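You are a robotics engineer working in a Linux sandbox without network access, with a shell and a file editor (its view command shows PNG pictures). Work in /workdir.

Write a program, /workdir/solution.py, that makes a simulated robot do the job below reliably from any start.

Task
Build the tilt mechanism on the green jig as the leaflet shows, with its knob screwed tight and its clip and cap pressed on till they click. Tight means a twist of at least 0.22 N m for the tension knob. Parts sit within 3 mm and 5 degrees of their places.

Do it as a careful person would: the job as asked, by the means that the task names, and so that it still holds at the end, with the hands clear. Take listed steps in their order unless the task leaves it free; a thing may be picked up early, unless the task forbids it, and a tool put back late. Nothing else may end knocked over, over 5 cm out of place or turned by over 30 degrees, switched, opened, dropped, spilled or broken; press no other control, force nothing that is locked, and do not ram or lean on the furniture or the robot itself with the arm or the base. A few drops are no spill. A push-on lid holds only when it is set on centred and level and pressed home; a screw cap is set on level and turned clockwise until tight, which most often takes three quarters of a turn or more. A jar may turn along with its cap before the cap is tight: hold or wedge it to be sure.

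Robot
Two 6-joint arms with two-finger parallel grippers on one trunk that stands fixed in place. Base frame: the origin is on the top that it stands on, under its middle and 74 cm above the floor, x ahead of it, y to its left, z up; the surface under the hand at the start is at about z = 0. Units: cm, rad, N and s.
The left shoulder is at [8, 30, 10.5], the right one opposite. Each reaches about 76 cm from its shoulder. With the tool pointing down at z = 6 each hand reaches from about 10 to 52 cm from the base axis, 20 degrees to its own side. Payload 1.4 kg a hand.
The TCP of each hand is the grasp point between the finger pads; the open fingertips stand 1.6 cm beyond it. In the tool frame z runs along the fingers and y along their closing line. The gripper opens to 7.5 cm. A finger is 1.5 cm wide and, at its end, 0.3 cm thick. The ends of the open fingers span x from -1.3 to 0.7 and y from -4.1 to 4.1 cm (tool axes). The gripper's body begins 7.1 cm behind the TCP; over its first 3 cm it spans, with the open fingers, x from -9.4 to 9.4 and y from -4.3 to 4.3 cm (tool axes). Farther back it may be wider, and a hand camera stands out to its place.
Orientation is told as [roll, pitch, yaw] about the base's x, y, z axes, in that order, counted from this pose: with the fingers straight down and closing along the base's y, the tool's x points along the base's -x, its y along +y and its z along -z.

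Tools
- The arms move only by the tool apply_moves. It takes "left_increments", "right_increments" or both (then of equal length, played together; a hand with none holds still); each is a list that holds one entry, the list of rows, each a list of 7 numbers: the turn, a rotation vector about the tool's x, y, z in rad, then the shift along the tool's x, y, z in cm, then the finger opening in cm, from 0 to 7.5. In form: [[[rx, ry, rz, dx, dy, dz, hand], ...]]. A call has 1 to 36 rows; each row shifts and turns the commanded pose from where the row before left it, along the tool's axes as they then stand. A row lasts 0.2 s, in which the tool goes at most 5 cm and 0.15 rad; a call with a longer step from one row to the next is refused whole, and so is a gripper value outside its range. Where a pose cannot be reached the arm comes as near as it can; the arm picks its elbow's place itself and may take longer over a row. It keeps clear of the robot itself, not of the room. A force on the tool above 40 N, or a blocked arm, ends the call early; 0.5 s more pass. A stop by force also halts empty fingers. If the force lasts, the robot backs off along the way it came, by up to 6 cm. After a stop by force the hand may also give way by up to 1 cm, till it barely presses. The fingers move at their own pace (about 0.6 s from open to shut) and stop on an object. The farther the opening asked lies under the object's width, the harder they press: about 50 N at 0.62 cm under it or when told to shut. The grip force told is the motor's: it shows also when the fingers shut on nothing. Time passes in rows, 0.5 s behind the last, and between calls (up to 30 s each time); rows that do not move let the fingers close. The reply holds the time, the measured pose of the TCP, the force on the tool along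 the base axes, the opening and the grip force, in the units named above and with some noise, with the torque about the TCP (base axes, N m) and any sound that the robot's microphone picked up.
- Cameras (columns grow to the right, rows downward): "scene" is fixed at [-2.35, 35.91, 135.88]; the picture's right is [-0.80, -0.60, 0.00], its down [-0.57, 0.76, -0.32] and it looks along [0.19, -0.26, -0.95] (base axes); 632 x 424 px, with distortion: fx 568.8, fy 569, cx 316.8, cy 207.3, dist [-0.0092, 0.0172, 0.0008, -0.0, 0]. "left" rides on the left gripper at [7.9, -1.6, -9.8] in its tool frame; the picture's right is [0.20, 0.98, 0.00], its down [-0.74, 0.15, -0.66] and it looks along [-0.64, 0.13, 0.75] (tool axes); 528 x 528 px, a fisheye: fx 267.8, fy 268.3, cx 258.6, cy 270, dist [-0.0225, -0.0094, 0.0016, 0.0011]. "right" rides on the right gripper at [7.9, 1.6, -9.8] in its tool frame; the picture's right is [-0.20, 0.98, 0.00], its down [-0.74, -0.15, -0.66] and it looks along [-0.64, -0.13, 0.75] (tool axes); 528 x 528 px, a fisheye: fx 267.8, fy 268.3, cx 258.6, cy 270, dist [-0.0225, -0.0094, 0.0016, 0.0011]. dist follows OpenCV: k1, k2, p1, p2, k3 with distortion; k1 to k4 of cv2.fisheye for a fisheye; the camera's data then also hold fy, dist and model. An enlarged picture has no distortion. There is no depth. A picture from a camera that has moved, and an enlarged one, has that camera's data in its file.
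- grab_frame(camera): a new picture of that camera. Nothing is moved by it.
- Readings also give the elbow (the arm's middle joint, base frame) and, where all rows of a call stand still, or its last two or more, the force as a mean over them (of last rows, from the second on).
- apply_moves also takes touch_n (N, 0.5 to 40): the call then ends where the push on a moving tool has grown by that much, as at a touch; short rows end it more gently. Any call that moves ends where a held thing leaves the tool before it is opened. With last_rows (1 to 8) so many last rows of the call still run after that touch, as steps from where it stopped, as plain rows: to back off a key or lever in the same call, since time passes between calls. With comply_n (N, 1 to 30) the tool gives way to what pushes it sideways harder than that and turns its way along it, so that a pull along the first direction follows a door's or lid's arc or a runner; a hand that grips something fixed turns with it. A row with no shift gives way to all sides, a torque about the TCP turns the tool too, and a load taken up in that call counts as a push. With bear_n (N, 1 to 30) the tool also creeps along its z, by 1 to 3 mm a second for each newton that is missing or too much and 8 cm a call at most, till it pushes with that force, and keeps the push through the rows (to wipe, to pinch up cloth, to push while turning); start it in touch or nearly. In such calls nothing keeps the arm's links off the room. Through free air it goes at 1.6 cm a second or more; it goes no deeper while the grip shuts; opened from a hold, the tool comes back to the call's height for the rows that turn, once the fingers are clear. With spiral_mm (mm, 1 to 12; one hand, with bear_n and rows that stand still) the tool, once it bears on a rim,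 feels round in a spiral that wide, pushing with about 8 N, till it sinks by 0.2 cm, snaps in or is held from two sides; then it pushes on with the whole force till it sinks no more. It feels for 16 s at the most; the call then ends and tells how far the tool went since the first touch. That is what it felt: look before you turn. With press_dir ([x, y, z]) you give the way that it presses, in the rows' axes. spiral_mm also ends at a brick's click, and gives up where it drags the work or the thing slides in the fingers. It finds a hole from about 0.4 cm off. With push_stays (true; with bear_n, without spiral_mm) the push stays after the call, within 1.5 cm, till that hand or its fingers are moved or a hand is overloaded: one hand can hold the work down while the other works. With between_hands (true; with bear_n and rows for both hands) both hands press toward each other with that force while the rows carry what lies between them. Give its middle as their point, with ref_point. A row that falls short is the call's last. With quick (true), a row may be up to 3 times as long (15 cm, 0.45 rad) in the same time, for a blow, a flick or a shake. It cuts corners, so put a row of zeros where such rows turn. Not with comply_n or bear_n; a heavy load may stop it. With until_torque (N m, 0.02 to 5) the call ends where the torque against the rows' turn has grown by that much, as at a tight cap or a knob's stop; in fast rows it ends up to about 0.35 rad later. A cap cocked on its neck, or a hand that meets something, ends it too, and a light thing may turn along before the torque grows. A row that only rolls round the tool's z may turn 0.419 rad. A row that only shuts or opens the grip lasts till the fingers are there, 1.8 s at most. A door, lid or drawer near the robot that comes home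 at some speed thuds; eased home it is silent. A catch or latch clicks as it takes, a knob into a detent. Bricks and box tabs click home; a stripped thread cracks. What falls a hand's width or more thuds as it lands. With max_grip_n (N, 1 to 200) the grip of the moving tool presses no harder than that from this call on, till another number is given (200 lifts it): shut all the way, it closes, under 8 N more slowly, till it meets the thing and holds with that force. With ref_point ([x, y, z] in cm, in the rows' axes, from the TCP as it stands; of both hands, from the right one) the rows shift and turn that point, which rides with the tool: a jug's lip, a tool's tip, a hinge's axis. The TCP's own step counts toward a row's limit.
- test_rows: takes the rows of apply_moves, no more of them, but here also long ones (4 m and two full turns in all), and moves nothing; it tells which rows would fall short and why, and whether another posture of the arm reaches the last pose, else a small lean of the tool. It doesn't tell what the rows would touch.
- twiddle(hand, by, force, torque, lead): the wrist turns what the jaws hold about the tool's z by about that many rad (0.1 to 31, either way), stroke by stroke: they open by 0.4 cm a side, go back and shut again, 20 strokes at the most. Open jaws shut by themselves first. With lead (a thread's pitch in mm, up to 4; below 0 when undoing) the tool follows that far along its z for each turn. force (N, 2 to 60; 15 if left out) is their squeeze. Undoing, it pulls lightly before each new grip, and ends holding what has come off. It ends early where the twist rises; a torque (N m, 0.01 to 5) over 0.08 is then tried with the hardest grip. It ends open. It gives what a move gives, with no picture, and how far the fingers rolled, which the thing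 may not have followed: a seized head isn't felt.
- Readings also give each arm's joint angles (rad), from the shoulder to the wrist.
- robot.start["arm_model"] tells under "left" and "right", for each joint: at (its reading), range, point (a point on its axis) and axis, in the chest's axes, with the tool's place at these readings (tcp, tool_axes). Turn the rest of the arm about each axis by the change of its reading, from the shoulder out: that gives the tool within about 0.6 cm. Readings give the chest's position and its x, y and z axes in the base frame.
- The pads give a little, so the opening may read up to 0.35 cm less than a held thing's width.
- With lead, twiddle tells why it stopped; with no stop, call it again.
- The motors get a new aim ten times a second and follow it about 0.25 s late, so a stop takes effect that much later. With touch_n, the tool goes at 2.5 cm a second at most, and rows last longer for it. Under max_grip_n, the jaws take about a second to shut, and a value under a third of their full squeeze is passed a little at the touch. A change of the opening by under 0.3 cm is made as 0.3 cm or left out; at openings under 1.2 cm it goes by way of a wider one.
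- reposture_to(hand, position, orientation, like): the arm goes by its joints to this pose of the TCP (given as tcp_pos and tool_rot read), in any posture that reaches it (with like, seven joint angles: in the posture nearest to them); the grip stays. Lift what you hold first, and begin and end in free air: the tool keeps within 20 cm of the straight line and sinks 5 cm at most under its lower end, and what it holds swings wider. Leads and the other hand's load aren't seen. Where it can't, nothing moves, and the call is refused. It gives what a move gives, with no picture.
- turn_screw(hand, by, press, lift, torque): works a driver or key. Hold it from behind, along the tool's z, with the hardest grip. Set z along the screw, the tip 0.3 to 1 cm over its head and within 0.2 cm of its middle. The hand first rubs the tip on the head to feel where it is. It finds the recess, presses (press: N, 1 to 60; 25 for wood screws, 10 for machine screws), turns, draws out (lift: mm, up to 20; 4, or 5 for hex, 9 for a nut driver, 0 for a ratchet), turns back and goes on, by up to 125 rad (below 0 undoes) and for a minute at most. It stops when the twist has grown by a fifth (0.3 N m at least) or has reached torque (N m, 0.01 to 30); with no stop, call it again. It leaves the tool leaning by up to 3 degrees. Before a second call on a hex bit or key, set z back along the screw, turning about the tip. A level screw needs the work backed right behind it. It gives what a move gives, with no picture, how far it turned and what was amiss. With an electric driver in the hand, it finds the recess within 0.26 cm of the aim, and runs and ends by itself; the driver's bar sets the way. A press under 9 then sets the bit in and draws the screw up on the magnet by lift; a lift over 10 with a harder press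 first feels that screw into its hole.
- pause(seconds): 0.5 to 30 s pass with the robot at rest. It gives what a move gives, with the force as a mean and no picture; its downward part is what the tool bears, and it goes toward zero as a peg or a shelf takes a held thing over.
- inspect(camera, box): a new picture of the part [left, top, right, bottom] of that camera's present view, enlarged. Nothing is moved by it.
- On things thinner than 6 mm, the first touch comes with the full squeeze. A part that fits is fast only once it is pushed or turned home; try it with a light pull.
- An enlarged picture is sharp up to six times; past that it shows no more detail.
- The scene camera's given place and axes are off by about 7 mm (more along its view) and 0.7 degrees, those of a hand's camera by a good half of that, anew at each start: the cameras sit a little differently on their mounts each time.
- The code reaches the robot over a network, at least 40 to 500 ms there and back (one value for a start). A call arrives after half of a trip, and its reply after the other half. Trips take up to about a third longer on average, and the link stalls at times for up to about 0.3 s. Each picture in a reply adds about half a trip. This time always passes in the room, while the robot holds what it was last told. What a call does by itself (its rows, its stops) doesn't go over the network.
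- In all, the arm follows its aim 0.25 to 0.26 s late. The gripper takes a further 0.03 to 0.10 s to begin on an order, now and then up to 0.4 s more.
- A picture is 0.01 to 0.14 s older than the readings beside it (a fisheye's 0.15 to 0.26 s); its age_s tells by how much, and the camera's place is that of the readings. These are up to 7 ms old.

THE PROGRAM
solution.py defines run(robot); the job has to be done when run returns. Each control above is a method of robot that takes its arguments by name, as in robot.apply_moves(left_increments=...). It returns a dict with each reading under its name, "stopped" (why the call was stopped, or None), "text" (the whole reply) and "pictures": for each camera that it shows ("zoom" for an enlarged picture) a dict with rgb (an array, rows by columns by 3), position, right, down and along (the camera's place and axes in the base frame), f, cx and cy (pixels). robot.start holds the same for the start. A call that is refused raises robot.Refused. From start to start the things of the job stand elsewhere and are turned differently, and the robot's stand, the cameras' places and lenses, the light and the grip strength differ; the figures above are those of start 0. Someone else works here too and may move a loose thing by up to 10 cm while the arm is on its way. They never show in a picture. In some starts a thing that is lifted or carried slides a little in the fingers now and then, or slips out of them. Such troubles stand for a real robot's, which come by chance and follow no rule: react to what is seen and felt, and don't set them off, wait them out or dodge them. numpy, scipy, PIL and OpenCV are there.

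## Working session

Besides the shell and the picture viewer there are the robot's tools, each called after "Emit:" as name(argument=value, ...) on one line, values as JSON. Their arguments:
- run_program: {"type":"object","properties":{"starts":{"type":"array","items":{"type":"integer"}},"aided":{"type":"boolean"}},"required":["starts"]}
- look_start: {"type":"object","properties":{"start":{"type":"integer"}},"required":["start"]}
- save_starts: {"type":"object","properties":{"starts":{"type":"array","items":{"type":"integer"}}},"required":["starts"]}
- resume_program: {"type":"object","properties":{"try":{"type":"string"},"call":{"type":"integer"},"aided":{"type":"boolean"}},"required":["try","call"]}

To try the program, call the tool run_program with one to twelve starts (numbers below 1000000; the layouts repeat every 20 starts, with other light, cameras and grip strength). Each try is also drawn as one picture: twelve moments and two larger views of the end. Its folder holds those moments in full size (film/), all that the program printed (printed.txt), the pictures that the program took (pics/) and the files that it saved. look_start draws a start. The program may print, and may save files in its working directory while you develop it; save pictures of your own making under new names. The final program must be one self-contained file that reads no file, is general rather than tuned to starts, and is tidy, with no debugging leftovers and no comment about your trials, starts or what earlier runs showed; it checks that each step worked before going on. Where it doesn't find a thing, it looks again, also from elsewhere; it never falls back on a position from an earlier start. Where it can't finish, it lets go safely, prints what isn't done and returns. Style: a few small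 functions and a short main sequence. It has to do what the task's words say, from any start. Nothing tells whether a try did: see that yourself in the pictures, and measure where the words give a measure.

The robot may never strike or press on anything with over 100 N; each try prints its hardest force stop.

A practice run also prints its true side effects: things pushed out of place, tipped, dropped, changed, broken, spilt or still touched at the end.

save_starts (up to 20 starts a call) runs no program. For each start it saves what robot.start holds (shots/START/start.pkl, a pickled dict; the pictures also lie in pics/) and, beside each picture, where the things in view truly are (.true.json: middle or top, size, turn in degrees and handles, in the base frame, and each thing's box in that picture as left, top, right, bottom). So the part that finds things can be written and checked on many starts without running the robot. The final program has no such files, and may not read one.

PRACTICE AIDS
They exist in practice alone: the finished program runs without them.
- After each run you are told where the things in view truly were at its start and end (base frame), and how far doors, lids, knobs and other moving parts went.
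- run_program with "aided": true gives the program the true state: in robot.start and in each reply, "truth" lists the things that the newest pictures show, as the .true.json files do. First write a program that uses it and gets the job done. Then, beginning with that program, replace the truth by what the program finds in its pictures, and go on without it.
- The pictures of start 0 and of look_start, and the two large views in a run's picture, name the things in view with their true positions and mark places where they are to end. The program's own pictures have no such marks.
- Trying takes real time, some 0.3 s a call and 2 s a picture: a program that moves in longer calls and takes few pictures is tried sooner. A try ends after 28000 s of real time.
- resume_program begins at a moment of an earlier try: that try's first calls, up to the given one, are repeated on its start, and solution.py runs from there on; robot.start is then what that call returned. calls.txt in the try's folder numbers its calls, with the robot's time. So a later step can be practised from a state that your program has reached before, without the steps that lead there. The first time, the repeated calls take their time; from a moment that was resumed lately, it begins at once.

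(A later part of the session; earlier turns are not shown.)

```bash
cd /workdir/src; wc -l *.py; cat i_job.py
```

```text
   103 a_geo.py
   343 b_vis.py
   277 c_models.py
   235 d_arm.py
   160 e_find.py
   226 f_plan.py
    15 final.py
   252 g_cell.py
   233 h_hand.py
   256 i_job.py
   129 y_dev.py
     2 z_all.py
     7 z_drop.py
     5 z_late.py
    18 z_probe.py
    21 z_res.py
     4 z_survey.py
  2286 total
# ---------------------------------------------------------------- the steps of the job

TIGHT = 0.55
PROUD = {CLIP: 1.5, KNOB: 0.6, CAP: 0.3}
PUSH = {PIN: 1.2, CLIP: 2.3, CAP: 1.3}
PECKS = 0.16 * np.array(sorted(itertools.product(range(-3, 4), range(-2, 3)), key=lambda at: np.hypot(0.8 * at[0], at[1]))[:17])


def peck_offsets(load):
    """Offsets at which to try the part, first along the line of sight, which the camera judges least well."""
    way = load.part.way
    if load.part is CLIP:
        return list(np.outer((0, 0, -1, 1, -2, 2, -3, 3, 0), 0.14 * X))
    across = np.cross(way, carry(load.pose, NOSE.get(load.part, 0 * X)) - (load.arm.tool @ load.arm.mount())[:3, 3])
    return list(PECKS @ [np.cross(across, way), across] / norm(across))


def feed(cell, load, aside):
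    """Aims the held part at its seat and feeds it in; tells whether it has gone in."""
    arm, part = load.arm, load.part
    proud = PROUD.get(part, 0.0)
    arm.glide(load.tool_at(part.before(0.9) + aside), 1.0)
    align(cell, load, part.before(0.7) + aside)
    for station in (part.mouth - 1.0, 3.3) if part is HOUSING else ():
        slide_in(load, aside, station)
        observe(cell, load, carry(load.pose, -5.7 * X))
        if load.left() > station + 0.6:
            return False
        arm.settle(load.tool_at(load.offset()), 0.08, np.array([1, 1, 0]))
    if not slide_in(load, aside, proud):
        return False
    press(load, PUSH.get(part, 0.5), load.left() + 0.5)
    arm.glide(arm.tool)
    observe(cell, load, carry(load.jig, load.goal[:3, 3]))
    note("FED", part.name, load.left(), load.clicked, gap(load.jig @ load.goal, load.pose), judge(part))
    show(load.pictures[1], (JIG.shape, load.jig), (load.part.shape, load.pose)); del load.pictures
    return load.clicked or (load.left() < min(proud, 0.6) + (0.3 if part is CAP else 0.6) and load.astray() < 0.9)


def insert(cell, load):
    """Brings the held part into its seat. Where it jams, draws it back; where it misses, aims a little aside."""
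    arm, part = load.arm, load.part
    cell.travel(arm, load.tool_at(part.before(1.3)))
    offsets = peck_offsets(load)
    for _ in range(len(offsets)):
        note("PECK", part.name, offsets[0])
        if feed(cell, load, offsets[0]):
            return
        if part is CLIP or load.left() > part.mouth - 0.6:
            offsets.pop(0)
        arm.glide(shifted(arm.tool, (load.left() - part.mouth - 1.3) * part.way), 0.7)
    raise Trouble(f"the {part.name} doesn't go into its seat")


def circling(cell, load, tool):
    """The tool's pose turned clockwise about the stud, in steps of 0.07 rad, as far as the arm can take it."""
    axis = load.jig @ pose(STUD)
    tools = np.array([axis @ flat(yaw=-0.07 * step) @ inv(axis) @ tool for step in range(40)])
    good = (load.arm.reach(tools)[1] > 0.12) & (clearance(tools, hand_shapes(load.arm, 6.0), cell.obstacles(KNOB)) > 0.5)
    return tools[:np.argmin(np.r_[good, False])]


def nearest(stroke, tool):
    return np.argmin(norm(gap(stroke, tool)[:, :3], axis=1))


def tighten(arm, stroke):
    """Turns on in small steps along the stroke while the twist is high; tells whether the knob got tight."""
    for count, tool in enumerate(stroke[nearest(stroke, arm.tool) + 1:]):
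        arm.trace(tool[None])
        arm.rest()
        note("   twist", arm.torque, gap(arm.reading, arm.aim), arm.width)
        if arm.torque[2] > TIGHT or (count > 1 and arm.torque[2] < TIGHT / 3):
            break
    return arm.torque[2] > TIGHT


def screw(cell, load):
    """Turns the knob down the stud, stroke by stroke, until it is tight."""
    arm = load.arm
    grips = [load.jig @ hand_pose(STUD + 11.6 * Z, yaw, 0.45) @ pose(-TIPS) for yaw in np.arange(-0.6, 2.4, 0.1)]
    stroke = max((circling(cell, load, tool) for tool in grips), key=len)
    note("stroke", len(stroke), len(stroke) and heading(stroke[0] @ pose(axes=DOWN)))
    if len(stroke) < 6:
        raise Trouble("the hand can't turn the tension knob")
    first = circling(cell, load, shifted(arm.tool, -0.4 * Z))
    if len(first) > 2:
        arm.trace(first[2::2], until_torque=0.35)
    for _ in range(int(60 / 0.07 / len(stroke))):
        arm.glide(arm.tool)
        arm.fingers(6.0)
        arm.trace(shifted(stroke, 0.3 * Z)[nearest(stroke, arm.tool)::-2])
        arm.fingers(0)
        free = arm.trace(stroke[2::2], until_torque=0.35)
        note("turned", free, arm.torque, gap(arm.reading, arm.aim), arm.width)
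        load.check()
        if not free and tighten(arm, stroke):
            return
    raise Trouble("the tension knob doesn't get tight")


def thumb(cell, load):
    """Pushes a part that has been let go on into its seat, with the shut fingertips."""
    arm, part, way = load.arm, load.part, load.part.way
    back = carry(load.goal, (-2.1, 0, -0.3) if part is PIN else part.shape.skin[:, 2].max() * Z)
    yaw = heading(load.goal @ load.grasp @ pose(axes=DOWN))
    tools = np.array([load.jig @ hand_pose(back, yaw, lean) @ pose(-TIPS) for lean in np.arange(0.05, 0.6, 0.05)])
    leaning = 0.1 * np.arange(len(tools)) * (-1 if part is PIN else 1)
    tool = tools[np.argmin(strain(arm, tools, -way, 0.0, cell.obstacles(part)) + leaning)]
    arm.fingers(0)
    if part is PIN:
        cell.travel(arm, withdrawn(arm, shifted(tool, -2.5 * way)))
    arm.glide(shifted(tool, -2.5 * way))
    arm.settle(shifted(tool, -1.3 * way), 0.1)
    press(load, PUSH[part] + 0.5, 2.5)
    note("THUMB", part.name, load.clicked, gap(tool, arm.tool), judge(part))
    arm.glide(shifted(arm.tool, -2.0 * way))
    arm.glide(withdrawn(arm, arm.tool))


def confirm(cell, load):
    """Checks that the part that has been let go is home: a push fit by its click, a loose part by sight."""
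    part = load.part
    if part in (CLIP, CAP):
        for _ in range(2):
            if not load.clicked:
                thumb(cell, load)
        if not load.clicked:
            raise Trouble(f"the {part.name} doesn't click")
    elif part is not KNOB:
        seat = load.jig @ load.goal
        fit = sight(cell, load.arm, part, seat, 0.6)
        note("CONFIRM", part.name, fit.share, gap(seat, fit.pose), judge(part))
        if fit.share < 0.65 * LEAST_SHARE[part] or norm(gap(seat, fit.pose)[3:]) > 0.8:
            raise Trouble(f"the {part.name} hasn't stayed in its seat")


def fetch(cell, part):
    """Takes the part in a grip that serves for fitting it, by way of the table if need be; None if it lies in its seat."""
    for _ in range(5):
        plan = hover(cell, part, True)
        if part not in (PIN, *PROUD) and part.sits(cell.places[part]):
            note("SITS", part.name, judge(part))
            cell.places[part] = part.seat
            return None
        load = pick(cell, part, plan)
        practice_drop(load)
        if load.seats:
            return load
        set_down(cell, load.goal)
        if not part.disorder(load.goal):
            cell.fallen.discard(part)
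    raise Trouble(f"the {part.name} can't be brought into a good grip")


def build_in(cell, part):
    """Fetches the part and fits it, unless it is found lying in its seat."""
    load = fetch(cell, part)
    if load:
        checkpoint(part.name + " held", cell)
        insert(cell, load)
        if part is KNOB:
            screw(cell, load)
        load.arm.glide(load.arm.tool)
        let_go(cell)
        confirm(cell, load)
        cell.built[part] = load


def put_aside(cell, part):
    load = pick(cell, part, hover(cell, part, False))
    set_down(cell, load.goal)


def in_the_way(cell, part):
    """The later parts that lie where this one will reach out over the table."""
    later = [other for other in PARTS[PARTS.index(part) + 1:] if other in cell.places]
    return [other for other in later
            if part.shape.distance(carry(inv(part.seat) @ cell.places[other], other.shape.skin)).min() < 1.2]


def free_hands(cell):
    """After a mishap, puts back what is still held and lifts the open hands off the work."""
    load = cell.load
    if load and load.arm.width > EMPTY:
        inside = load.astray() < 3 and load.left() < load.part.mouth + 1
        load.arm.glide(shifted(load.arm.tool, (load.left() - load.part.mouth - 1.5) * load.part.way if inside else Z), 0.7)
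        set_down(cell, load.origin)
    cell.load = None
    for arm in cell.arms:
        if arm.grip == 0:
            arm.fingers(arm.width + 1.0, max_grip_n=200)
        if arm.tool[2, 3] < 15:
            arm.glide(withdrawn(arm, arm.tool))


def recover(cell, part):
    """Makes ready for a new try. Where the clip has balked, the pin may not be quite home."""
    balked = part is CLIP and cell.load and cell.load.arm.width > EMPTY
    cell.fallen.add(part)
    free_hands(cell)
    if balked:
        thumb(cell, cell.built[PIN])


def persist(cell, step, part):
    """Does a step with a part; after a mishap, finds the part and tries anew."""
    mishaps = 0
    while True:
        try:
            if mishaps:
                recover(cell, part)
            else:
                take_stock(cell, part)
            return step(cell, part)
        except Trouble as trouble:
            note("TROUBLE", trouble)
            mishaps += 4 if isinstance(trouble, Impasse) else 1
            if mishaps >= 9:
                raise
            print(f"Trying again: {trouble}.")


def prepare(cell):
    """Finds the jig, calibrates both arms on it, and finds the parts."""
    survey(cell)
    for arm in cell.arms:
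        study_fingers(arm)
    for arm in cell.arms:
        study_jig(cell, arm)
        note('flaws', arm.flaws / FLAW_SPREAD)
    find(cell, SEARCH_ORDER, lookouts(cell))


def stand_clear(robot, cell):
    """Puts down what is still held and takes both hands away from the work, as far as that goes."""
    for step in (free_hands, free_hands, *(functools.partial(Cell.park, arm=arm) for arm in cell.arms)):
        try:
            step(cell)
        except (Trouble, robot.Refused) as trouble:
            print(f"While clearing the hands: {trouble}.")


def work(robot, cell, todo):
    try:
        if JIG not in cell.places: prepare(cell)
        while todo:
            checkpoint(todo[0].name, cell)
            for other in in_the_way(cell, todo[0]):
                persist(cell, put_aside, other)
            persist(cell, build_in, todo[0])
            todo.pop(0)
    except (Trouble, robot.Refused) as trouble:
        print(f"Stopped: {trouble}. Not fitted: {', '.join(part.name for part in todo)}.")
    stand_clear(robot, cell)
```

```bash
cd /workdir/src; cat h_hand.py
```

```text
# ---------------------------------------------------------------- handling a part

STIFFNESS = 12.0
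PADS = np.array([0.2, 0.0, 1.0])
NOSE = {PIN: 8.25 * X}
FIXED = np.r_[[0.02] * 3, [0.5] * 3]
IN_HAND = np.array([0.01, 0.03, 0.02, 0.15, 0.03, 0.1])
SLID = np.array([0.02, 0.15, 0.04, 0.6, 0.05, 0.6])


def sight(cell, arm, part, guess, reach):
    """Fits a part near its guessed pose in new pictures of the hand camera."""
    arm.rest()
    pictures = close_ups(arm, part, guess, reach)
    fit = locate(part.shape, pictures, guess, part.spread(guess, arm.height_error), reach, blockers=cell.shapes(part))
    fit.pose = part.turned_like(fit.pose, guess)
    note("sight", part.name, fit.share, fit.count, gap(guess, fit.pose), fit.pose[2, 3])
    show(pictures[-1], (part.shape, fit.pose))
    return fit


def grip_spread(tool, place, spread):
    """The covariance of a held part's pose, from a spread that is told about the pads, in the tool's axes."""
    link = np.kron(np.eye(2), tool[:3, :3])
    link[3:, :3] = np.cross(tool[:3, :3].T, place[:3, 3] - carry(tool, PADS)).T
    return link @ np.diag(spread ** 2) @ link.T


class Load:
    """A part in a hand: its pose in the tool's frame, where it is to go, and the jig's pose as that arm sees it."""

    def __init__(self, part, plan, origin):
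        self.part, self.arm, self.hold, self.goal, self.seats = part, plan.arm, plan.hold, plan.goal, plan.seats
        held = inv(self.arm.tool) @ origin @ plan.tilt
        self.held = self.taken = shifted(held, -Y * carry(held, plan.hold.point)[1])
        self.jig, self.origin, self.grasp, self.arm.sounds = np.eye(4), origin @ plan.tilt, inv(held), []

    @property
    def pose(self):
        return self.arm.tool @ self.held

    @property
    def clicked(self):
        """Whether the part has snapped in, and hasn't popped out again."""
        return "snap" in "".join(self.arm.sounds).split("pop")[-1]

    def tool_at(self, shift):
        """The tool's pose when the part is this far from its goal."""
        return self.jig @ shifted(self.goal, shift) @ inv(self.held)

    def offset(self):
        return gap(self.jig @ self.goal, self.pose)[3:] @ self.jig[:3, :3]

    def left(self):
        """How far the part still has to go along its way."""
        return -self.offset() @ self.part.way

    def astray(self):
        return norm(np.cross(self.offset(), self.part.way))

    def check(self):
        if not 0.8 * self.hold.width - 0.1 < self.arm.width < self.hold.width + 0.4:
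            raise Trouble(f"the {self.part.name} isn't between the fingers")

    def refit(self, pictures, others):
        """Finds how the part sits in the fingers; only a clearly better fit shows that it has slid."""
        shape, tool = self.part.shape, self.arm.tool
        taken = tool @ self.taken
        fit = refine(shape, pictures, self.pose, grip_spread(tool, taken, IN_HAND), (0.15, 0.1, 0.06, 0.05), others, taken)
        angles = (0.05, 0.12, 0.2, 0.3, 0.42, 0.55, 0.7, 0.85)[:8 if self.part.size > 4 else 3]
        swung = [tool @ pivoted(PADS, angle * way) @ self.held for angle in angles for way in (Y, -Y)]
        slid = locate(shape, pictures, self.pose, grip_spread(tool, self.pose, SLID), 0.9, swung, others)
        has_slid = merit(slid) > 1.2 * merit(fit) + 8
        note("   refit", fit.share, fit.count, gap(self.taken, inv(tool) @ fit.pose), "slid", slid.share, slid.count, gap(self.taken, inv(tool) @ slid.pose), "TAKEN" * bool(has_slid))
        self.held = inv(tool) @ (slid if has_slid else fit).pose
        if has_slid:
            self.taken = self.held
        if norm(rotvec(self.grasp @ self.held)) > 0.35:
            raise Trouble(f"the {self.part.name} has swung round in the fingers")


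def hover(cell, part, due):
    """Brings a hand over the part; where it has been moved, finds it again and plans anew."""
    for _ in range(6):
        find(cell, [part], lookouts(cell))
        if part not in cell.places:
            raise Impasse(f"the {part.name} is nowhere to be seen")
        expected = cell.places[part]
        plan = plan_carry(cell.arms, part, expected, cell.obstacles(part), due)
        if plan is None:
            note("NO PLAN", part.name, expected[:3, 3], part.disorder(expected))
            cell.doubt(part)
            continue
        arm = plan.arm
        note("plan", part.name, plan.cost, plan.arm.name, plan.hold.width, plan.play, heading(cell.places[part] @ plan.grasp @ pose(axes=DOWN)), np.arccos(-plan.grasp[2, 2]), plan.goal[:3, 3], rotvec(plan.tilt), 'goal tilt', np.arccos(np.clip(plan.goal[2, 2], -1, 1)), plan.seats)
        arm.fingers(plan.hold.width + plan.play)
        cell.travel(arm, withdrawn(arm, plan.tool_on(expected)))
        arm.rest()
        place = search(cell, arm, part, expected)
        if place is None:
            cell.doubt(part)
            continue
        cell.remember(part, part.turned_like(place, expected))
        note("hover", gap(expected, cell.places[part]))
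        moved = norm(gap(expected, cell.places[part]) * [12, 12, 12, 1, 1, 1])
        if moved < 2.5 and part.disorder(place) == part.disorder(expected):
            return plan
    raise Impasse(f"the {part.name} lies where no hand gets at it")


def pick(cell, part, plan):
    """Takes up the part that the hand is over."""
    arm, place = plan.arm, cell.places[part]
    for back, within in ((2.0, 0.3), (0.0, 0.1)):
        arm.settle(backed(plan.tool_on(place), back), within)
        fit = sight(cell, arm, part, place, 0.6)
        if fit.share < 0.25 or norm(gap(place, fit.pose)[3:]) > 1.0:
            raise Trouble(f"the {part.name} is no longer under the hand")
        place = fit.pose
    arm.settle(plan.tool_on(place), 0.2)
    if norm(arm.error(plan.tool_on(place))[3:]) > 1.0:
        raise Trouble(f"the hand doesn't get down to the {part.name}")
    if arm.force[2] > TOUCH:
        arm.move(np.r_[0, 0, 0, (arm.force[2] - 4) / STIFFNESS * Z])
    load = Load(part, plan, place)
    arm.fingers(0, max_grip_n=plan.hold.force)
    arm.rest()
    note("grip", arm.width, arm.reply[arm.name + "_gripper_force"], arm.force, load.held[:3, 3])
    if arm.width < EMPTY:
        cell.doubt(part)
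    load.check()
    cell.load = load
    arm.glide(shifted(arm.tool, lift_off(part, place, cell.obstacles(part))))
    arm.rest()
    load.check()
    del cell.places[part]
    pictures = close_ups(arm, part, load.pose, 0.5)
    load.refit(pictures, cell.shapes())
    show(pictures[-1], (part.shape, load.pose))
    return load


def let_go(cell):
    """Opens the fingers a little and draws them back."""
    load, cell.load = cell.load, None
    load.arm.fingers(load.hold.width + 0.9, max_grip_n=200)
    cell.places[load.part] = load.goal
    load.arm.glide(withdrawn(load.arm, load.arm.tool))


def set_down(cell, place):
    """Puts the held part down at this place off the jig; where it has swung, the table turns it back."""
    load = cell.load
    hanging = -carry(place @ load.grasp @ load.held, load.part.shape.skin)[:, 2].min()
    load.goal, load.jig = place, np.eye(4)
    if hanging > 0.7 or load.arm.solve(load.tool_at(RAISE * Z))[1] < 0.02:
        load.held = inv(load.grasp)
    cell.travel(load.arm, load.tool_at((RAISE + max(0.0, hanging)) * Z))
    load.arm.glide(load.tool_at(0.8 * Z))
    load.arm.settle(load.tool_at(0.1 * Z), 0.2, pace=0.4)
    let_go(cell)
    if place[2, 2] < 0.99 and place[2, 3] < 3:
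        cell.places[load.part] = load.part.laid(place)


def observe(cell, load, point):
    """Finds the jig and the held part in new pictures."""
    arm, part = load.arm, load.part
    arm.rest()
    load.check()
    pictures = [arm.look(), arm.look(point, 4.0)]
    others = [(shape, load.jig @ place) for shape, place in cell.shapes(JIG)]
    seen = refine(JIG.shape, pictures, load.jig, FIXED, (0.4, 0.25, 0.15, 0.1, 0.06, 0.05), others + [(part.shape, load.pose)])
    load.jig = seen.pose
    note("   jig", seen.share, seen.count, gap(np.eye(4), load.jig))
    load.refit(pictures if part.size > 4 else pictures[::-1], [(shape, load.jig @ place) for shape, place in cell.shapes()])
    load.pictures = pictures


def align(cell, load, shift):
    """Brings the held part near its goal plus shift, by sight."""
    for _ in range(4):
        observe(cell, load, carry(load.jig @ shifted(load.goal, shift), NOSE.get(load.part, 0 * X)))
        miss = gap(load.arm.tool, load.tool_at(shift))
        note("align", "miss", miss, judge(load.part, load.pose, load.jig))
        if norm(miss * [8, 8, 8, 1, 1, 1]) < 0.3:
            break
        load.arm.settle(load.tool_at(shift), 0.15, pace=0.7)
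    show(load.pictures[1], (JIG.shape, load.jig), (load.part.shape, load.pose)); show(load.pictures[0], (JIG.shape, load.jig), (load.part.shape, load.pose)); del load.pictures


def rub(arm, way, angle, reach):
    """Moves the hand to and fro across the way that it pushes."""
    across = rot(way * angle) @ circle(way, 1)[0]
    arm.play([shifted(arm.aim, reach * np.sin(row * np.pi / 4) * across) for row in range(1, 9)])


def slide_in(load, aside, until):
    """Steers the part to its mouth and feeds it on till it is that far from its seat, with a few rubs where it catches."""
    arm, way = load.arm, load.part.way
    ahead, lag = arm.error(shifted(arm.tool, way))[3:], 0.4 + 0.45 * norm(way[:2])
    hanging, rubs = min(0.0, gap(arm.reading, arm.aim)[3:] @ ahead), 0
    for _ in range(70):
        load.check()
        left, behind = load.left(), gap(arm.reading, arm.aim)[3:] @ ahead - hanging
        note("   push", left, "lag", behind, "off", gap(load.jig @ load.goal, load.pose), arm.force, arm.width)
        patience = 1 if left < until + 0.3 else 2 if left > load.part.mouth - 0.4 else 6
        if left < until + 0.1 or (behind > lag and rubs >= patience) or load.astray() > 1.3:
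            break
        if behind > lag:
            rub(arm, ahead / norm(ahead), 1.57 * rubs + 0.5 * (rubs // 2), 0.3 + 0.04 * rubs)
            rubs += 1
        elif left > load.part.mouth + 0.1:
            arm.move(np.r_[0, 0, 0, 0.2 * ahead] + 0.6 * arm.error(load.tool_at(aside - left * way)), 0.3)
        else:
            arm.move(np.r_[0, 0, 0, ahead * min(0.5, lag + 0.15 - behind)], 0.3)
    return left < until + 0.5


def press(load, most, far):
    """Pushes the part's way till it clicks, the tool has gone that far, trails its command by most or slides aside."""
    arm, way = load.arm, load.part.way
    start, ahead = arm.tool, arm.error(shifted(arm.tool, way))[3:]
    for _ in range(30):
        behind, gone = gap(arm.reading, arm.aim)[3:] @ ahead, gap(start, arm.tool)[3:]
        note("   press", gone @ way, far, "lag", behind, "off", gap(start, arm.tool), arm.force, arm.width)
        aside = gone - way * (gone @ way)
        if behind > most or gone @ way > far or norm(aside) > 0.9 or load.clicked:
            break
        if not arm.move(arm.error(shifted(arm.tool, 0.3 * way - 0.6 * aside * (norm(aside) > 0.25))), 0.3):
            break
```

```bash
cd /workdir/src; cat g_cell.py; cat f_plan.py
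```

```text
# ---------------------------------------------------------------- the work cell

SURE = 0.75
EMPTY = 0.3
LEAST_SHARE = {JIG: 0.4, STOP: 0.55, LEVER: 0.45, HOUSING: 0.45, PIN: 0.45, CLIP: 0.25, CUP: 0.55, SPRING: 0.45, DISC: 0.6,
               KNOB: 0.38, CAP: 0.4}
SEARCH_ORDER = [CLIP, SPRING, CAP, PIN, HOUSING, KNOB, LEVER, CUP, DISC, STOP]


class SceneCamera:
    name, height_error = "scene", 0.15

    def __init__(self, robot):
        self.robot, self.pose = robot, camera_pose(robot.start["pictures"]["scene"])

    def look(self, point=None, radius=0.0):
        return shoot(self.robot, self.name, self.pose, point, radius)


class Cell:
    """The arms, the scene camera, the part in hand, and where everything else is believed to be."""

    def __init__(self, robot):
        self.arms, self.scene = [Arm(robot, "left"), Arm(robot, "right")], SceneCamera(robot)
        self.base, self.places, self.fixtures = np.eye(4), {}, {ROBOT: np.eye(4)}
        self.fallen, self.hunches, self.decoys, self.built = set(), [], [], {}
        self.before = self.load = None

    def take_origin(self, jig):
        """From now on, tells all poses in the jig's frame."""
        self.base = inv(flat(jig[:3, 3] * (1, 1, 0), heading(jig)))
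        self.places, self.fixtures = {JIG: np.eye(4)}, {ROBOT: self.base}
        self.scene.pose = self.base @ self.scene.pose
        for arm in self.arms:
            arm.base = self.base

    def remember(self, thing, place):
        self.places[thing] = place
        if thing is PIN and not PIN.disorder(place):
            self.fixtures[REST] = place

    def doubt(self, thing):
        """Forgets where the thing was believed to be, and is wary of finding it just there again."""
        self.decoys.append(self.places.pop(thing))

    def shapes(self, but=None):
        return [(thing.shape, place) for thing, place in self.places.items() if thing is not but]

    def obstacles(self, but=None):
        """The table and all that is known to be on it, as one shape."""
        world = Shape()
        world.solids.append(np.array([[0, 0, 1.0, 0]]))
        for shape, place in self.shapes(but) + list(self.fixtures.items()):
            world.add(shape, place)
        return world

    def travel(self, arm, goal):
        """Moves the other arm out of the way and this one to the goal."""
        for other in self.arms:
            if other is not arm:
                self.park(other)
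        self.swing(arm, goal)

    def visit(self, arm, goal):
        """Takes the open hand to a place to look from; tells whether it got there."""
        if arm.grip < 7.5:
            arm.fingers(7.5)
        try:
            self.travel(arm, goal)
        except Trouble:
            return False
        arm.rest()
        return True

    def swing(self, arm, goal):
        load = [(self.load.part.shape, self.load.held)] if self.load and self.load.arm is arm else []
        for _ in range(2):
            free = arm.swing(route(arm, goal, load, self.obstacles()))
            if load and arm.width < EMPTY:
                raise Trouble(f"the {self.load.part.name} has slipped out of the fingers")
            if free:
                return
        arm.taboos.append(goal)
        raise Trouble(f"the {arm.name} arm is held up on its way")

    def park(self, arm):
        goal = arm.base @ hand_pose((8, 52 * arm.side, 17), 1.45 * arm.side, 0.2)
        if norm(gap(arm.tool, goal)[3:]) > 6:
            self.swing(arm, goal)


def view_of(cell, arm, point):
    """A tool pose from which the hand camera looks down on this point, or None."""
    out = point - carry(arm.base, arm.chain.points[0])
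    for height, lean in itertools.product((30, 26, 22), (0.2, 0.35, 0.05, 0.5, -0.1, 0.65)):
        axes = hand_pose(Z, np.arctan2(out[1], out[0]), lean)[:3, :3]
        ray = axes @ (-0.25, 0, 0.97)
        tool = pose(point + ray * height / ray[2] - axes @ arm.given_mount[:3, 3], axes)
        room = min(clearance([tool], hand_shapes(arm, 7.5), cell.obstacles())[0], tool[2, 3] - 10)
        if room > 4 and arm.reach(tool)[1] > 0.08 and arm.can_take([tool]):
            return tool
    return None


def lookouts(cell):
    """Yields cameras that overlook the table: the scene camera, then the hands' cameras from place to place."""
    for arm in cell.arms:
        cell.park(arm)
    arm.rest()
    yield cell.scene
    for arm in cell.arms:
        for x, y in ((22, 48), (46, 42), (28, 26), (48, 20), (38, 2), (18, 8)):
            tool = view_of(cell, arm, carry(cell.base, (x, y * arm.side, 0)))
            if tool is not None and cell.visit(arm, tool):
                yield arm


def take_stock(cell, part):
    """Keeps a picture of everything but this part, so that it stands out if it falls."""
    cell.before = picture = next(lookouts(cell)).look()
    for hull in part.shape.hulls if part in cell.places else ():
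        paint(picture.tone, [picture.pixels(carry(cell.places[part], hull))[:, ::-1]])


def search(cell, camera, thing, near=None):
    """Looks closely near a pose and at the likely places in the camera's view; the thing's pose, or None.

    A find that is weak, or that has misled before, is only noted as a hunch.
    """
    fallen = thing in cell.fallen
    known = masks = cell.shapes(thing) + [item for item in cell.fixtures.items() if item[0] is not REST]

    def fit_near(guess):
        if fallen and (thing.disorder(guess) or not thing.lying):
            fit = examine_fallen(camera, thing, guess, known, cell.obstacles(thing), guess is near)
        else:
            fit = examine(camera, thing, guess, known)
        return fit if fit.count > 15 else Fit(guess)

    best, least = Fit(None) if near is None else fit_near(near), LEAST_SHARE[thing]
    if best.share > (least if fallen else SURE):
        return best.pose
    picture, contrast = camera.look(), 2.0
    if fallen and camera is cell.scene:
        blank_out(picture, cell.before, cell.base)
        masks, least, contrast = [], 0.8 * least, 1.0
        dump_scene(picture)
    rest = thing.tipped(thing.falls.rests[0]) if fallen else pose(thing.lying * Z)
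    for score, guess in guesses(thing, rest, picture, cell.base, masks, contrast):
        if near is not None and norm(carry(guess, thing.middle) - carry(near, thing.middle)) > 14:
            continue
        note("guess", thing.name, float(score), guess[:3, 3])
        fit = fit_near(guess)
        if score * fit.share > 0.4 * least and all(norm(gap(decoy, fit.pose)[3:]) > 0.4 for decoy in cell.decoys):
            best = max(best, fit, key=lambda one: one.share)
        elif fit.share > least:
            cell.hunches.append((score * fit.share, thing, fit.pose))
        if best.share > (least if fallen else SURE):
            break
    expected = near is not None and norm(gap(near, best.pose)[3:]) < 1.5
    return best.pose if best.share > least * (0.75 if expected else 1) else None


def spot(cell, things, camera):
    """Searches this camera's view for the things that have no place yet; tells whether all have one now."""
    for thing in things:
        place = None if thing in cell.places else search(cell, camera, thing)
        if place is not None:
            cell.remember(thing, place)
    return all(thing in cell.places for thing in things)


def find(cell, things, cameras):
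    """Searches with one camera after another until all these things have a place; the best hunches are the last resort."""
    cell.hunches = []
    if not all(thing in cell.places for thing in things) and not any(spot(cell, things, camera) for camera in cameras):
        for _, thing, place in sorted(cell.hunches, key=lambda hunch: -hunch[0]):
            if thing not in cell.places:
                note("HUNCH", thing.name, place[:3, 3])
                cell.remember(thing, place)


def survey(cell):
    """Finds the jig, what stands behind it and the parts, as far as the scene camera shows them."""
    find(cell, [JIG], (cell.scene for _ in lookouts(cell)))
    if JIG not in cell.places:
        raise Trouble("the green jig is nowhere to be seen")
    cell.take_origin(cell.places[JIG])
    judge.base = cell.base
    fit = locate(JIG.shape, [cell.scene.look(np.zeros(3), 18)], np.eye(4), [0.012] * 3 + [1.5] * 3, 2.0)
    note("scene jig", fit.share, gap(np.eye(4), fit.pose))
    if fit.share > LEAST_SHARE[JIG]:
        cell.scene.pose = inv(fit.pose) @ cell.scene.pose
    picture = cell.scene.look()
    fit = locate(LEAFLET, [picture], pose(24 * X), [0.01, 0.01, 0.1, 15, 15, 0.5], 16,
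                 yawed(pose(24 * X), (-0.12, -0.08, -0.04, 0.04, 0.08, 0.12)))
    note("leaflet", fit.share, fit.pose[:3, 3])
    if fit.share > 0.35:
        cell.fixtures[LEAFLET] = fit.pose
    cell.fixtures[cartons(picture, cell.base, cell.shapes() + list(cell.fixtures.items()))] = cell.base
    spot(cell, SEARCH_ORDER, cell.scene)


def study_fingers(arm):
    """Finds how the hand camera sits, from pictures of the fingers."""
    for opening in (2.0, 4.0, 6.0):
        arm.fingers(opening)
        arm.rest()
        pictures = [Picture(picture.data, arm.given_mount) for picture in (arm.look(arm.tool[:3, 3], 4.5), arm.look())]
        fit = locate(hand_shape(round(arm.width, 2), arm.side), pictures, np.eye(4), [0.007] * 3 + [0.8] * 3, 1.6)
        note("fingers", arm.name, fit.share, gap(np.eye(4), fit.pose), arm.width)
        arm.finger_fit = max(fit, arm.finger_fit or fit, key=lambda one: one.share)
    arm.calibrate()


def viewpoints(cell, arm, count):
    """Tool poses from which the jig is seen, as unlike each other as the arm allows."""
    bearing = np.arctan2(*-carry(arm.base, arm.chain.points[0])[1::-1])
    tools = []
    for yaw, lean, roll, height in itertools.product((0, -0.5, 0.5, -1.0, 1.0), (0.35, 0.1, 0.55), (0, -0.3, 0.3), (24, 28)):
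        axes = hand_pose(Z, bearing + yaw, lean)[:3, :3] @ rot(X * roll)
        ray = axes @ (-0.36, 0, 0.93)
        tools.append(pose(ray * height / ray[2] - axes @ arm.given_mount[:3, 3], axes))
    tools = np.array(tools)
    joints, slack = arm.reach(tools)
    good = (slack > 0.08) & (tools[:, 2, 3] > 13) & (clearance(tools, hand_shapes(arm, 7.5), cell.obstacles()) > 4.5)
    if not good.any():
        raise Trouble(f"the {arm.name} hand can't get over the jig")
    tools, joints, chosen = tools[good], joints[good], [0]
    while len(chosen) < count:
        chosen.append(np.argmax(norm(joints[:, None] - joints[chosen], axis=2).min(axis=1)))
    return tools[chosen]


def study_jig(cell, arm):
    """Calibrates the arm on several views of the jig."""
    for tool in viewpoints(cell, arm, 12):
        if arm.reach(tool)[1] < 0.03 or not cell.visit(arm, tool):
            continue
        picture = arm.look()
        reach = 6.0 if len(arm.views) < 3 else 3.0
        fit = locate(JIG.shape, [picture], np.eye(4), [0.1] * 3 + [3.0] * 3, reach, yawed(np.eye(4), (-0.07, 0.07)))
        note("view", arm.name, fit.share, gap(np.eye(4), fit.pose))
        if fit.share > 0.6:
            arm.views.append((arm.joints, inv(fit.pose) @ picture.pose))
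            arm.calibrate()
        if len(arm.views) == 7:
            break
    if len(arm.views) < 4:
        raise Trouble(f"the {arm.name} camera doesn't see the jig")


# ---------------------------------------------------------------- planning

RAISE = 2.5
CRAMPED, HOPELESS = 7, 40
DETOURS = np.array([(0, 0, 0), (-0.11, 0, 0), (-0.22, 0, 0), (-0.33, 0, 0), (-0.44, 0, 0), (0, -0.35, 0.35), (-0.22, -0.35, 0.35),
                    (0.15, -0.6, 0.35), (0.25, -0.9, 0.45)])


def backed(tools, by=6.5):
    """These tool poses drawn back along the fingers."""
    return tools @ pose(-by * Z)


def hand_shapes(arm, width):
    return [(hand_shape(round(min(width, 7.5), 1), arm.side), np.eye(4)), (camera_shape(arm.side), np.eye(4))]


def clearance(tools, movers, obstacles):
    """For each tool pose, the least distance of the shapes that ride with the tool from the obstacles' edges."""
    result = np.empty(len(tools))
    for index, tool in enumerate(tools):
        near = carry(inv(tool), obstacles.skin[norm(obstacles.skin - tool[:3, 3], axis=1) < 22])
        result[index] = min(shape.distance(carry(inv(place), near)).min(initial=9.0) for shape, place in movers)
    return result


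def intrusion(tools, movers, obstacles):
    """For each tool pose, how far the hand's corners dig into the obstacles or the table; its body keeps a margin."""
    corners = np.vstack([hull for shape, _ in movers for hull in shape.hulls])
    placed = corners @ np.swapaxes(tools[:, :3, :3], 1, 2) + tools[:, None, :3, 3]
    return np.maximum(0, np.where(corners[:, 2] < -2, 0.6, 0) - obstacles.distance(placed)).max(axis=1, initial=0)


def strain(arm, tools, lift, width, obstacles):
    """How awkward these tool poses are, also shifted by lift and drawn back; infinite where they can't be taken."""
    movers, cost = hand_shapes(arm, width), np.full(len(tools), np.inf)
    lean = np.arccos(np.clip(-tools[:, 2, 2], -1, 1))
    good = np.flatnonzero(lean < 1.2)
    good = good[intrusion(tools[good], movers, obstacles) < 0.3]
    if len(good):
        joints, slack = arm.reach(tools[good])
        good, joints, slack = good[slack > 0.05], joints[slack > 0.05], slack[slack > 0.05]
    if len(good):
        tools, lean = tools[good], lean[good]
        stations = np.array([tools, shifted(tools, lift), backed(tools, 3.0), backed(tools)])
        slacks = arm.reach(stations[1:], np.array([joints] * 3))[1]
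        slack = np.minimum(slack, slacks[:2].min(axis=0))
        room = np.min([clearance(poses, movers, obstacles) for poses in stations], axis=0)
        cost[good] = (np.where(slack > 0.05, 10 * np.maximum(0, 0.2 - np.clip(slacks[2], -0.1, slack)), np.inf)
                      + 0.15 * joints[:, 5] ** 2 + lean / 2 + 4 * np.maximum(0, lean - 0.5)
                      + 1.5 * np.maximum(0, 1.0 - room) + 40 * np.maximum(0, 0.1 - room)
                      + 40 * intrusion(tools, movers, obstacles))
    return cost


def withdrawn(arm, tool):
    """The tool's pose drawn back along the fingers, less far where the arm's reach ends."""
    tools = np.array([backed(tool, by) for by in (6.5, 5.0, 4.0, 3.0)])
    return tools[np.argmax(np.r_[arm.reach(tools[:-1])[1] > 0.04, True])]


class Plan:
    """Which arm takes a part and how, where it brings it, the open fingers' play, and how the part tips as they close."""

    def __init__(self, cost=np.inf, arm=None, hold=None, grasp=None, goal=None):
        self.cost, self.arm, self.hold, self.grasp, self.goal = cost, arm, hold, grasp, goal
        self.play, self.tilt, self.seats = 2.0, np.eye(4), False

    def tool_on(self, place):
        return place @ self.tilt @ self.grasp


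def lift_off(part, place, obstacles):
    """The step that gets the part out of its seat, or up and clear of what it lies among."""
    if part.has_entered(place):
        return (part.misfit(place)[1] - part.mouth - 1.3) * part.way
    lifts = np.outer(np.arange(RAISE, 13), Z)
    room = clearance([shifted(place, lift) for lift in lifts], [(part.shape, np.eye(4))], obstacles)
    return lifts[np.argmax(room > 0.4) if part.disorder(place) == 2 else 0]


def survey_grasps(ways, place, lift, play, obstacles):
    """For each arm and hold, the strain of each grasp on a part at this place; ways tells which grasps to try."""
    tables = {}
    for (arm, hold), wanted in ways.items():
        wanted = np.broadcast_to(wanted, hold.grasps.shape[:2])
        tables[arm, hold] = np.full(wanted.shape, np.inf)
        tables[arm, hold][wanted] = strain(arm, place @ hold.grasps[wanted], lift, hold.width + play, obstacles) + hold.cost / 2
    return tables


def best_plan(part, taking, leaving, goal):
    """The easiest grasp that serves both for taking the part and for leaving it at goal."""
    best = Plan()
    for (arm, hold), costs in taking.items():
        for turn in range(part.symmetry):
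            total = costs + np.roll(leaving[arm, hold], -turn * ROUND // part.symmetry, axis=0)
            index = np.unravel_index(np.argmin(total), total.shape)
            if total[index] < best.cost:
                best = Plan(total[index], arm, hold, hold.grasps[index], goal @ flat(yaw=2 * np.pi * turn / part.symmetry))
    return best


def free_spots(part, angle, obstacles):
    """Poses on the table before and beside the jig, tipped by this angle, where the part has room around it."""
    yaws = np.arange(8) * np.pi / 4 if angle else np.arange(-2, 3) * np.pi / 4 + heading(part.seat) if part.symmetry == 1 else [0]
    tipped = part.tipped(angle)
    tipped = shifted(tipped, carry(tipped, part.middle) * (-1, -1, 0)) if angle else tipped
    spots = np.array([flat((x, y, 0), yaw) @ tipped for x in np.arange(-22, 3, 4) for y in np.arange(-24, 25, 4) for yaw in yaws])
    room = clearance(spots, [(part.shape, np.eye(4))], Shape().add(obstacles, np.eye(4)).add(LEVER.shape, LEVER.seat))
    return spots[np.argsort(-np.minimum(room, 5) + norm(spots[:, :3, 3] + 12 * X, axis=1) / 50)[:min(32, (room > 2).sum())]]


def release_angles(part, start):
    """How the part may be tipped when it is put down on the way: it stands up from a small tilt by itself."""
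    if part.disorder(start) == 0:
        return () if part.lying else (0,)
    if part.lying or len(part.falls.rests) == 1:
        return part.falls.rests
    return (0, 0.4, SIDE, 1.7) if part.symmetry > 2 else (0, 0.4, -0.4, SIDE, -SIDE)


def plan_from(arms, part, holds, play, start, obstacles, due):
    """The easiest way to bring the part from start to its seat if it is due, or else to a spot from which that is easy."""
    ways = {(arm, hold): hold.allowed for arm in arms for hold in holds}
    taking = survey_grasps(ways, start, lift_off(part, start, obstacles), play, obstacles)
    seating = survey_grasps(ways, part.seat, part.before(1.3), 0.8, obstacles)
    seating = {(arm, hold): costs + 25 * hold.cost ** 2 for (arm, hold), costs in seating.items()}
    best = best_plan(part, taking, seating, part.seat) if due else Plan()
    best.cost, best.seats = best.cost + 7 * part.disorder(start) * (not part.has_entered(start)), True
    least = min(costs.min() for costs in taking.values())
    usable = {(arm, hold): hold.allowed & (costs < HOPELESS).any(axis=0) for (arm, hold), costs in taking.items()}
    for angle in release_angles(part, start) if best.cost > 4.0 else ():
        for spot in free_spots(part, angle, obstacles):
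            rest = part.laid(spot)
            detour = 1.5 + 7 * part.disorder(rest)
            if best.cost < max(4.5, least + detour + 2.5 + part.disorder(start)) or least > HOPELESS:
                break
            plan = best_plan(part, taking, survey_grasps(usable, spot, RAISE * Z, 1.0, obstacles), spot)
            if plan.cost + detour < best.cost:
                onward = survey_grasps(ways, rest, RAISE * Z, 2.0, obstacles)
                plan.cost += detour + min(best_plan(part, onward, seating, part.seat).cost, righting(part, rest, onward))
                best = min(best, plan, key=lambda one: one.cost)
    return best


def righting(part, rest, taking):
    """The strain of taking a part that lies on its side so that it can be stood up."""
    if part.lying or not part.disorder(rest):
        return np.inf
    return 5 + min(costs[:, np.abs(hold.leans) < 1.1].min() for (_, hold), costs in taking.items())


def easiest_plan(arms, part, start, obstacles, due):
    """Tries the usual holds, then the spare ones too, then a narrower opening, as long as the plan is cramped.

    At the end of the reach the hand may come in aslant, so that the lever rolls into its grip.
    """
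    tilts = [np.eye(4), part.flip] if part.falls.reversible and start[2, 2] < 0.5 else [np.eye(4)]
    if part is LEVER:
        tilts += [shifted(pivoted(part.holds[0].point, roll * X), 1.3 * abs(roll) * Z) for roll in (0.15, -0.15, 0.3, -0.3)]
    disorder, every, best = part.disorder(start), part.holds + part.falls.holds, Plan()
    for holds, play in [(part.holds, 2.0)] * (disorder == 0) + [(every, 1.4 if disorder == 2 else 2.0), (every, 1.0)]:
        for tilt in tilts:
            plan = plan_from(arms, part, holds, play, start @ tilt, obstacles, due)
            plan.cost, plan.play, plan.tilt = plan.cost + 2 * (play < 1.4), play, tilt
            best = min(best, plan, key=lambda one: one.cost)
            if best.cost < (HOPELESS if part is LEVER else CRAMPED):
                break
        if best.cost < CRAMPED:
            break
    return best


def plan_carry(arms, part, start, obstacles, due):
    """The easiest plan that the robot agrees to, or None."""
    for _ in range(8):
        plan = easiest_plan(arms, part, start, obstacles, due)
        if plan.cost > HOPELESS:
            break
        ends = ((plan.tool_on(start), lift_off(part, start, obstacles)),
                (plan.goal @ plan.grasp, part.before(1.3) if plan.seats else RAISE * Z))
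        ways = ([withdrawn(plan.arm, tool), backed(tool, 2.0), tool, shifted(tool, lift)] for tool, lift in ends)
        if all(plan.arm.can_take(tools) for tools in ways):
            return plan
    return None


def raised(joints, detour):
    """This posture with shoulder, elbow and wrist turned by a detour's angles; only a folded elbow is opened."""
    return joints + (0, *(detour if joints[2] > 1.5 else (min(detour[0], 0), 0, 0)), 0, 0)


def leeway(arm, postures, load, obstacles):
    """How much room the way through these postures has to spare at its narrowest; its ends may be narrow."""
    movers = hand_shapes(arm, arm.width) + load
    joints = np.vstack([np.linspace(a, b, 2 + int(np.abs(b - a).max() / 0.06)) for a, b in zip(postures, postures[1:])])
    tools = arm.forward(joints)[0]
    height = np.min([(tools @ place @ np.c_[shape.skin, np.ones(len(shape.skin))].T)[:, 2].min(axis=1)
                     for shape, place in movers], axis=0)
    room = np.min([clearance(tools, movers, obstacles), height - 2.0, arm.elbow_room(joints, load) + 0.6], axis=0)
    away = [norm(gap(ending, tools) * [8, 8, 8, 1, 1, 1], axis=1) for ending in tools[[0, -1]]]
    return (room - np.minimum(2.0, np.minimum(room[0] + 0.25 * away[0], room[-1] + 0.25 * away[1]) - 0.3)).min()


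def route(arm, goal, load, obstacles):
    """Postures that lead to the goal past all obstacles: the least detour that does, or else the best one, varied."""
    end, slack = arm.solve(goal)
    if slack < 0:
        arm.taboos.append(goal)
        raise Trouble(f"the {arm.name} arm can't reach its goal")
    pairs = sorted(itertools.product(range(len(DETOURS)), repeat=2), key=sum)
    detours = [[raised(arm.joints, DETOURS[first]), raised(end, DETOURS[second])] for first, second in pairs]
    changes = np.random.default_rng(0).normal(0, 0.1, (200, 2, 6))
    best, most = None, -np.inf
    for vias in itertools.chain(detours, (best + change for change in changes)):
        vias = np.clip(vias, *(arm.chain.limits + (0.05, -0.05)).T)
        spare = leeway(arm, [arm.joints, *vias, end], load, obstacles)
        if spare > most:
            best, most = vias, spare
        if most > 0:
            break
    note("route", arm.name, float(most)) if most < 0 else None
    return [*best, end]
```

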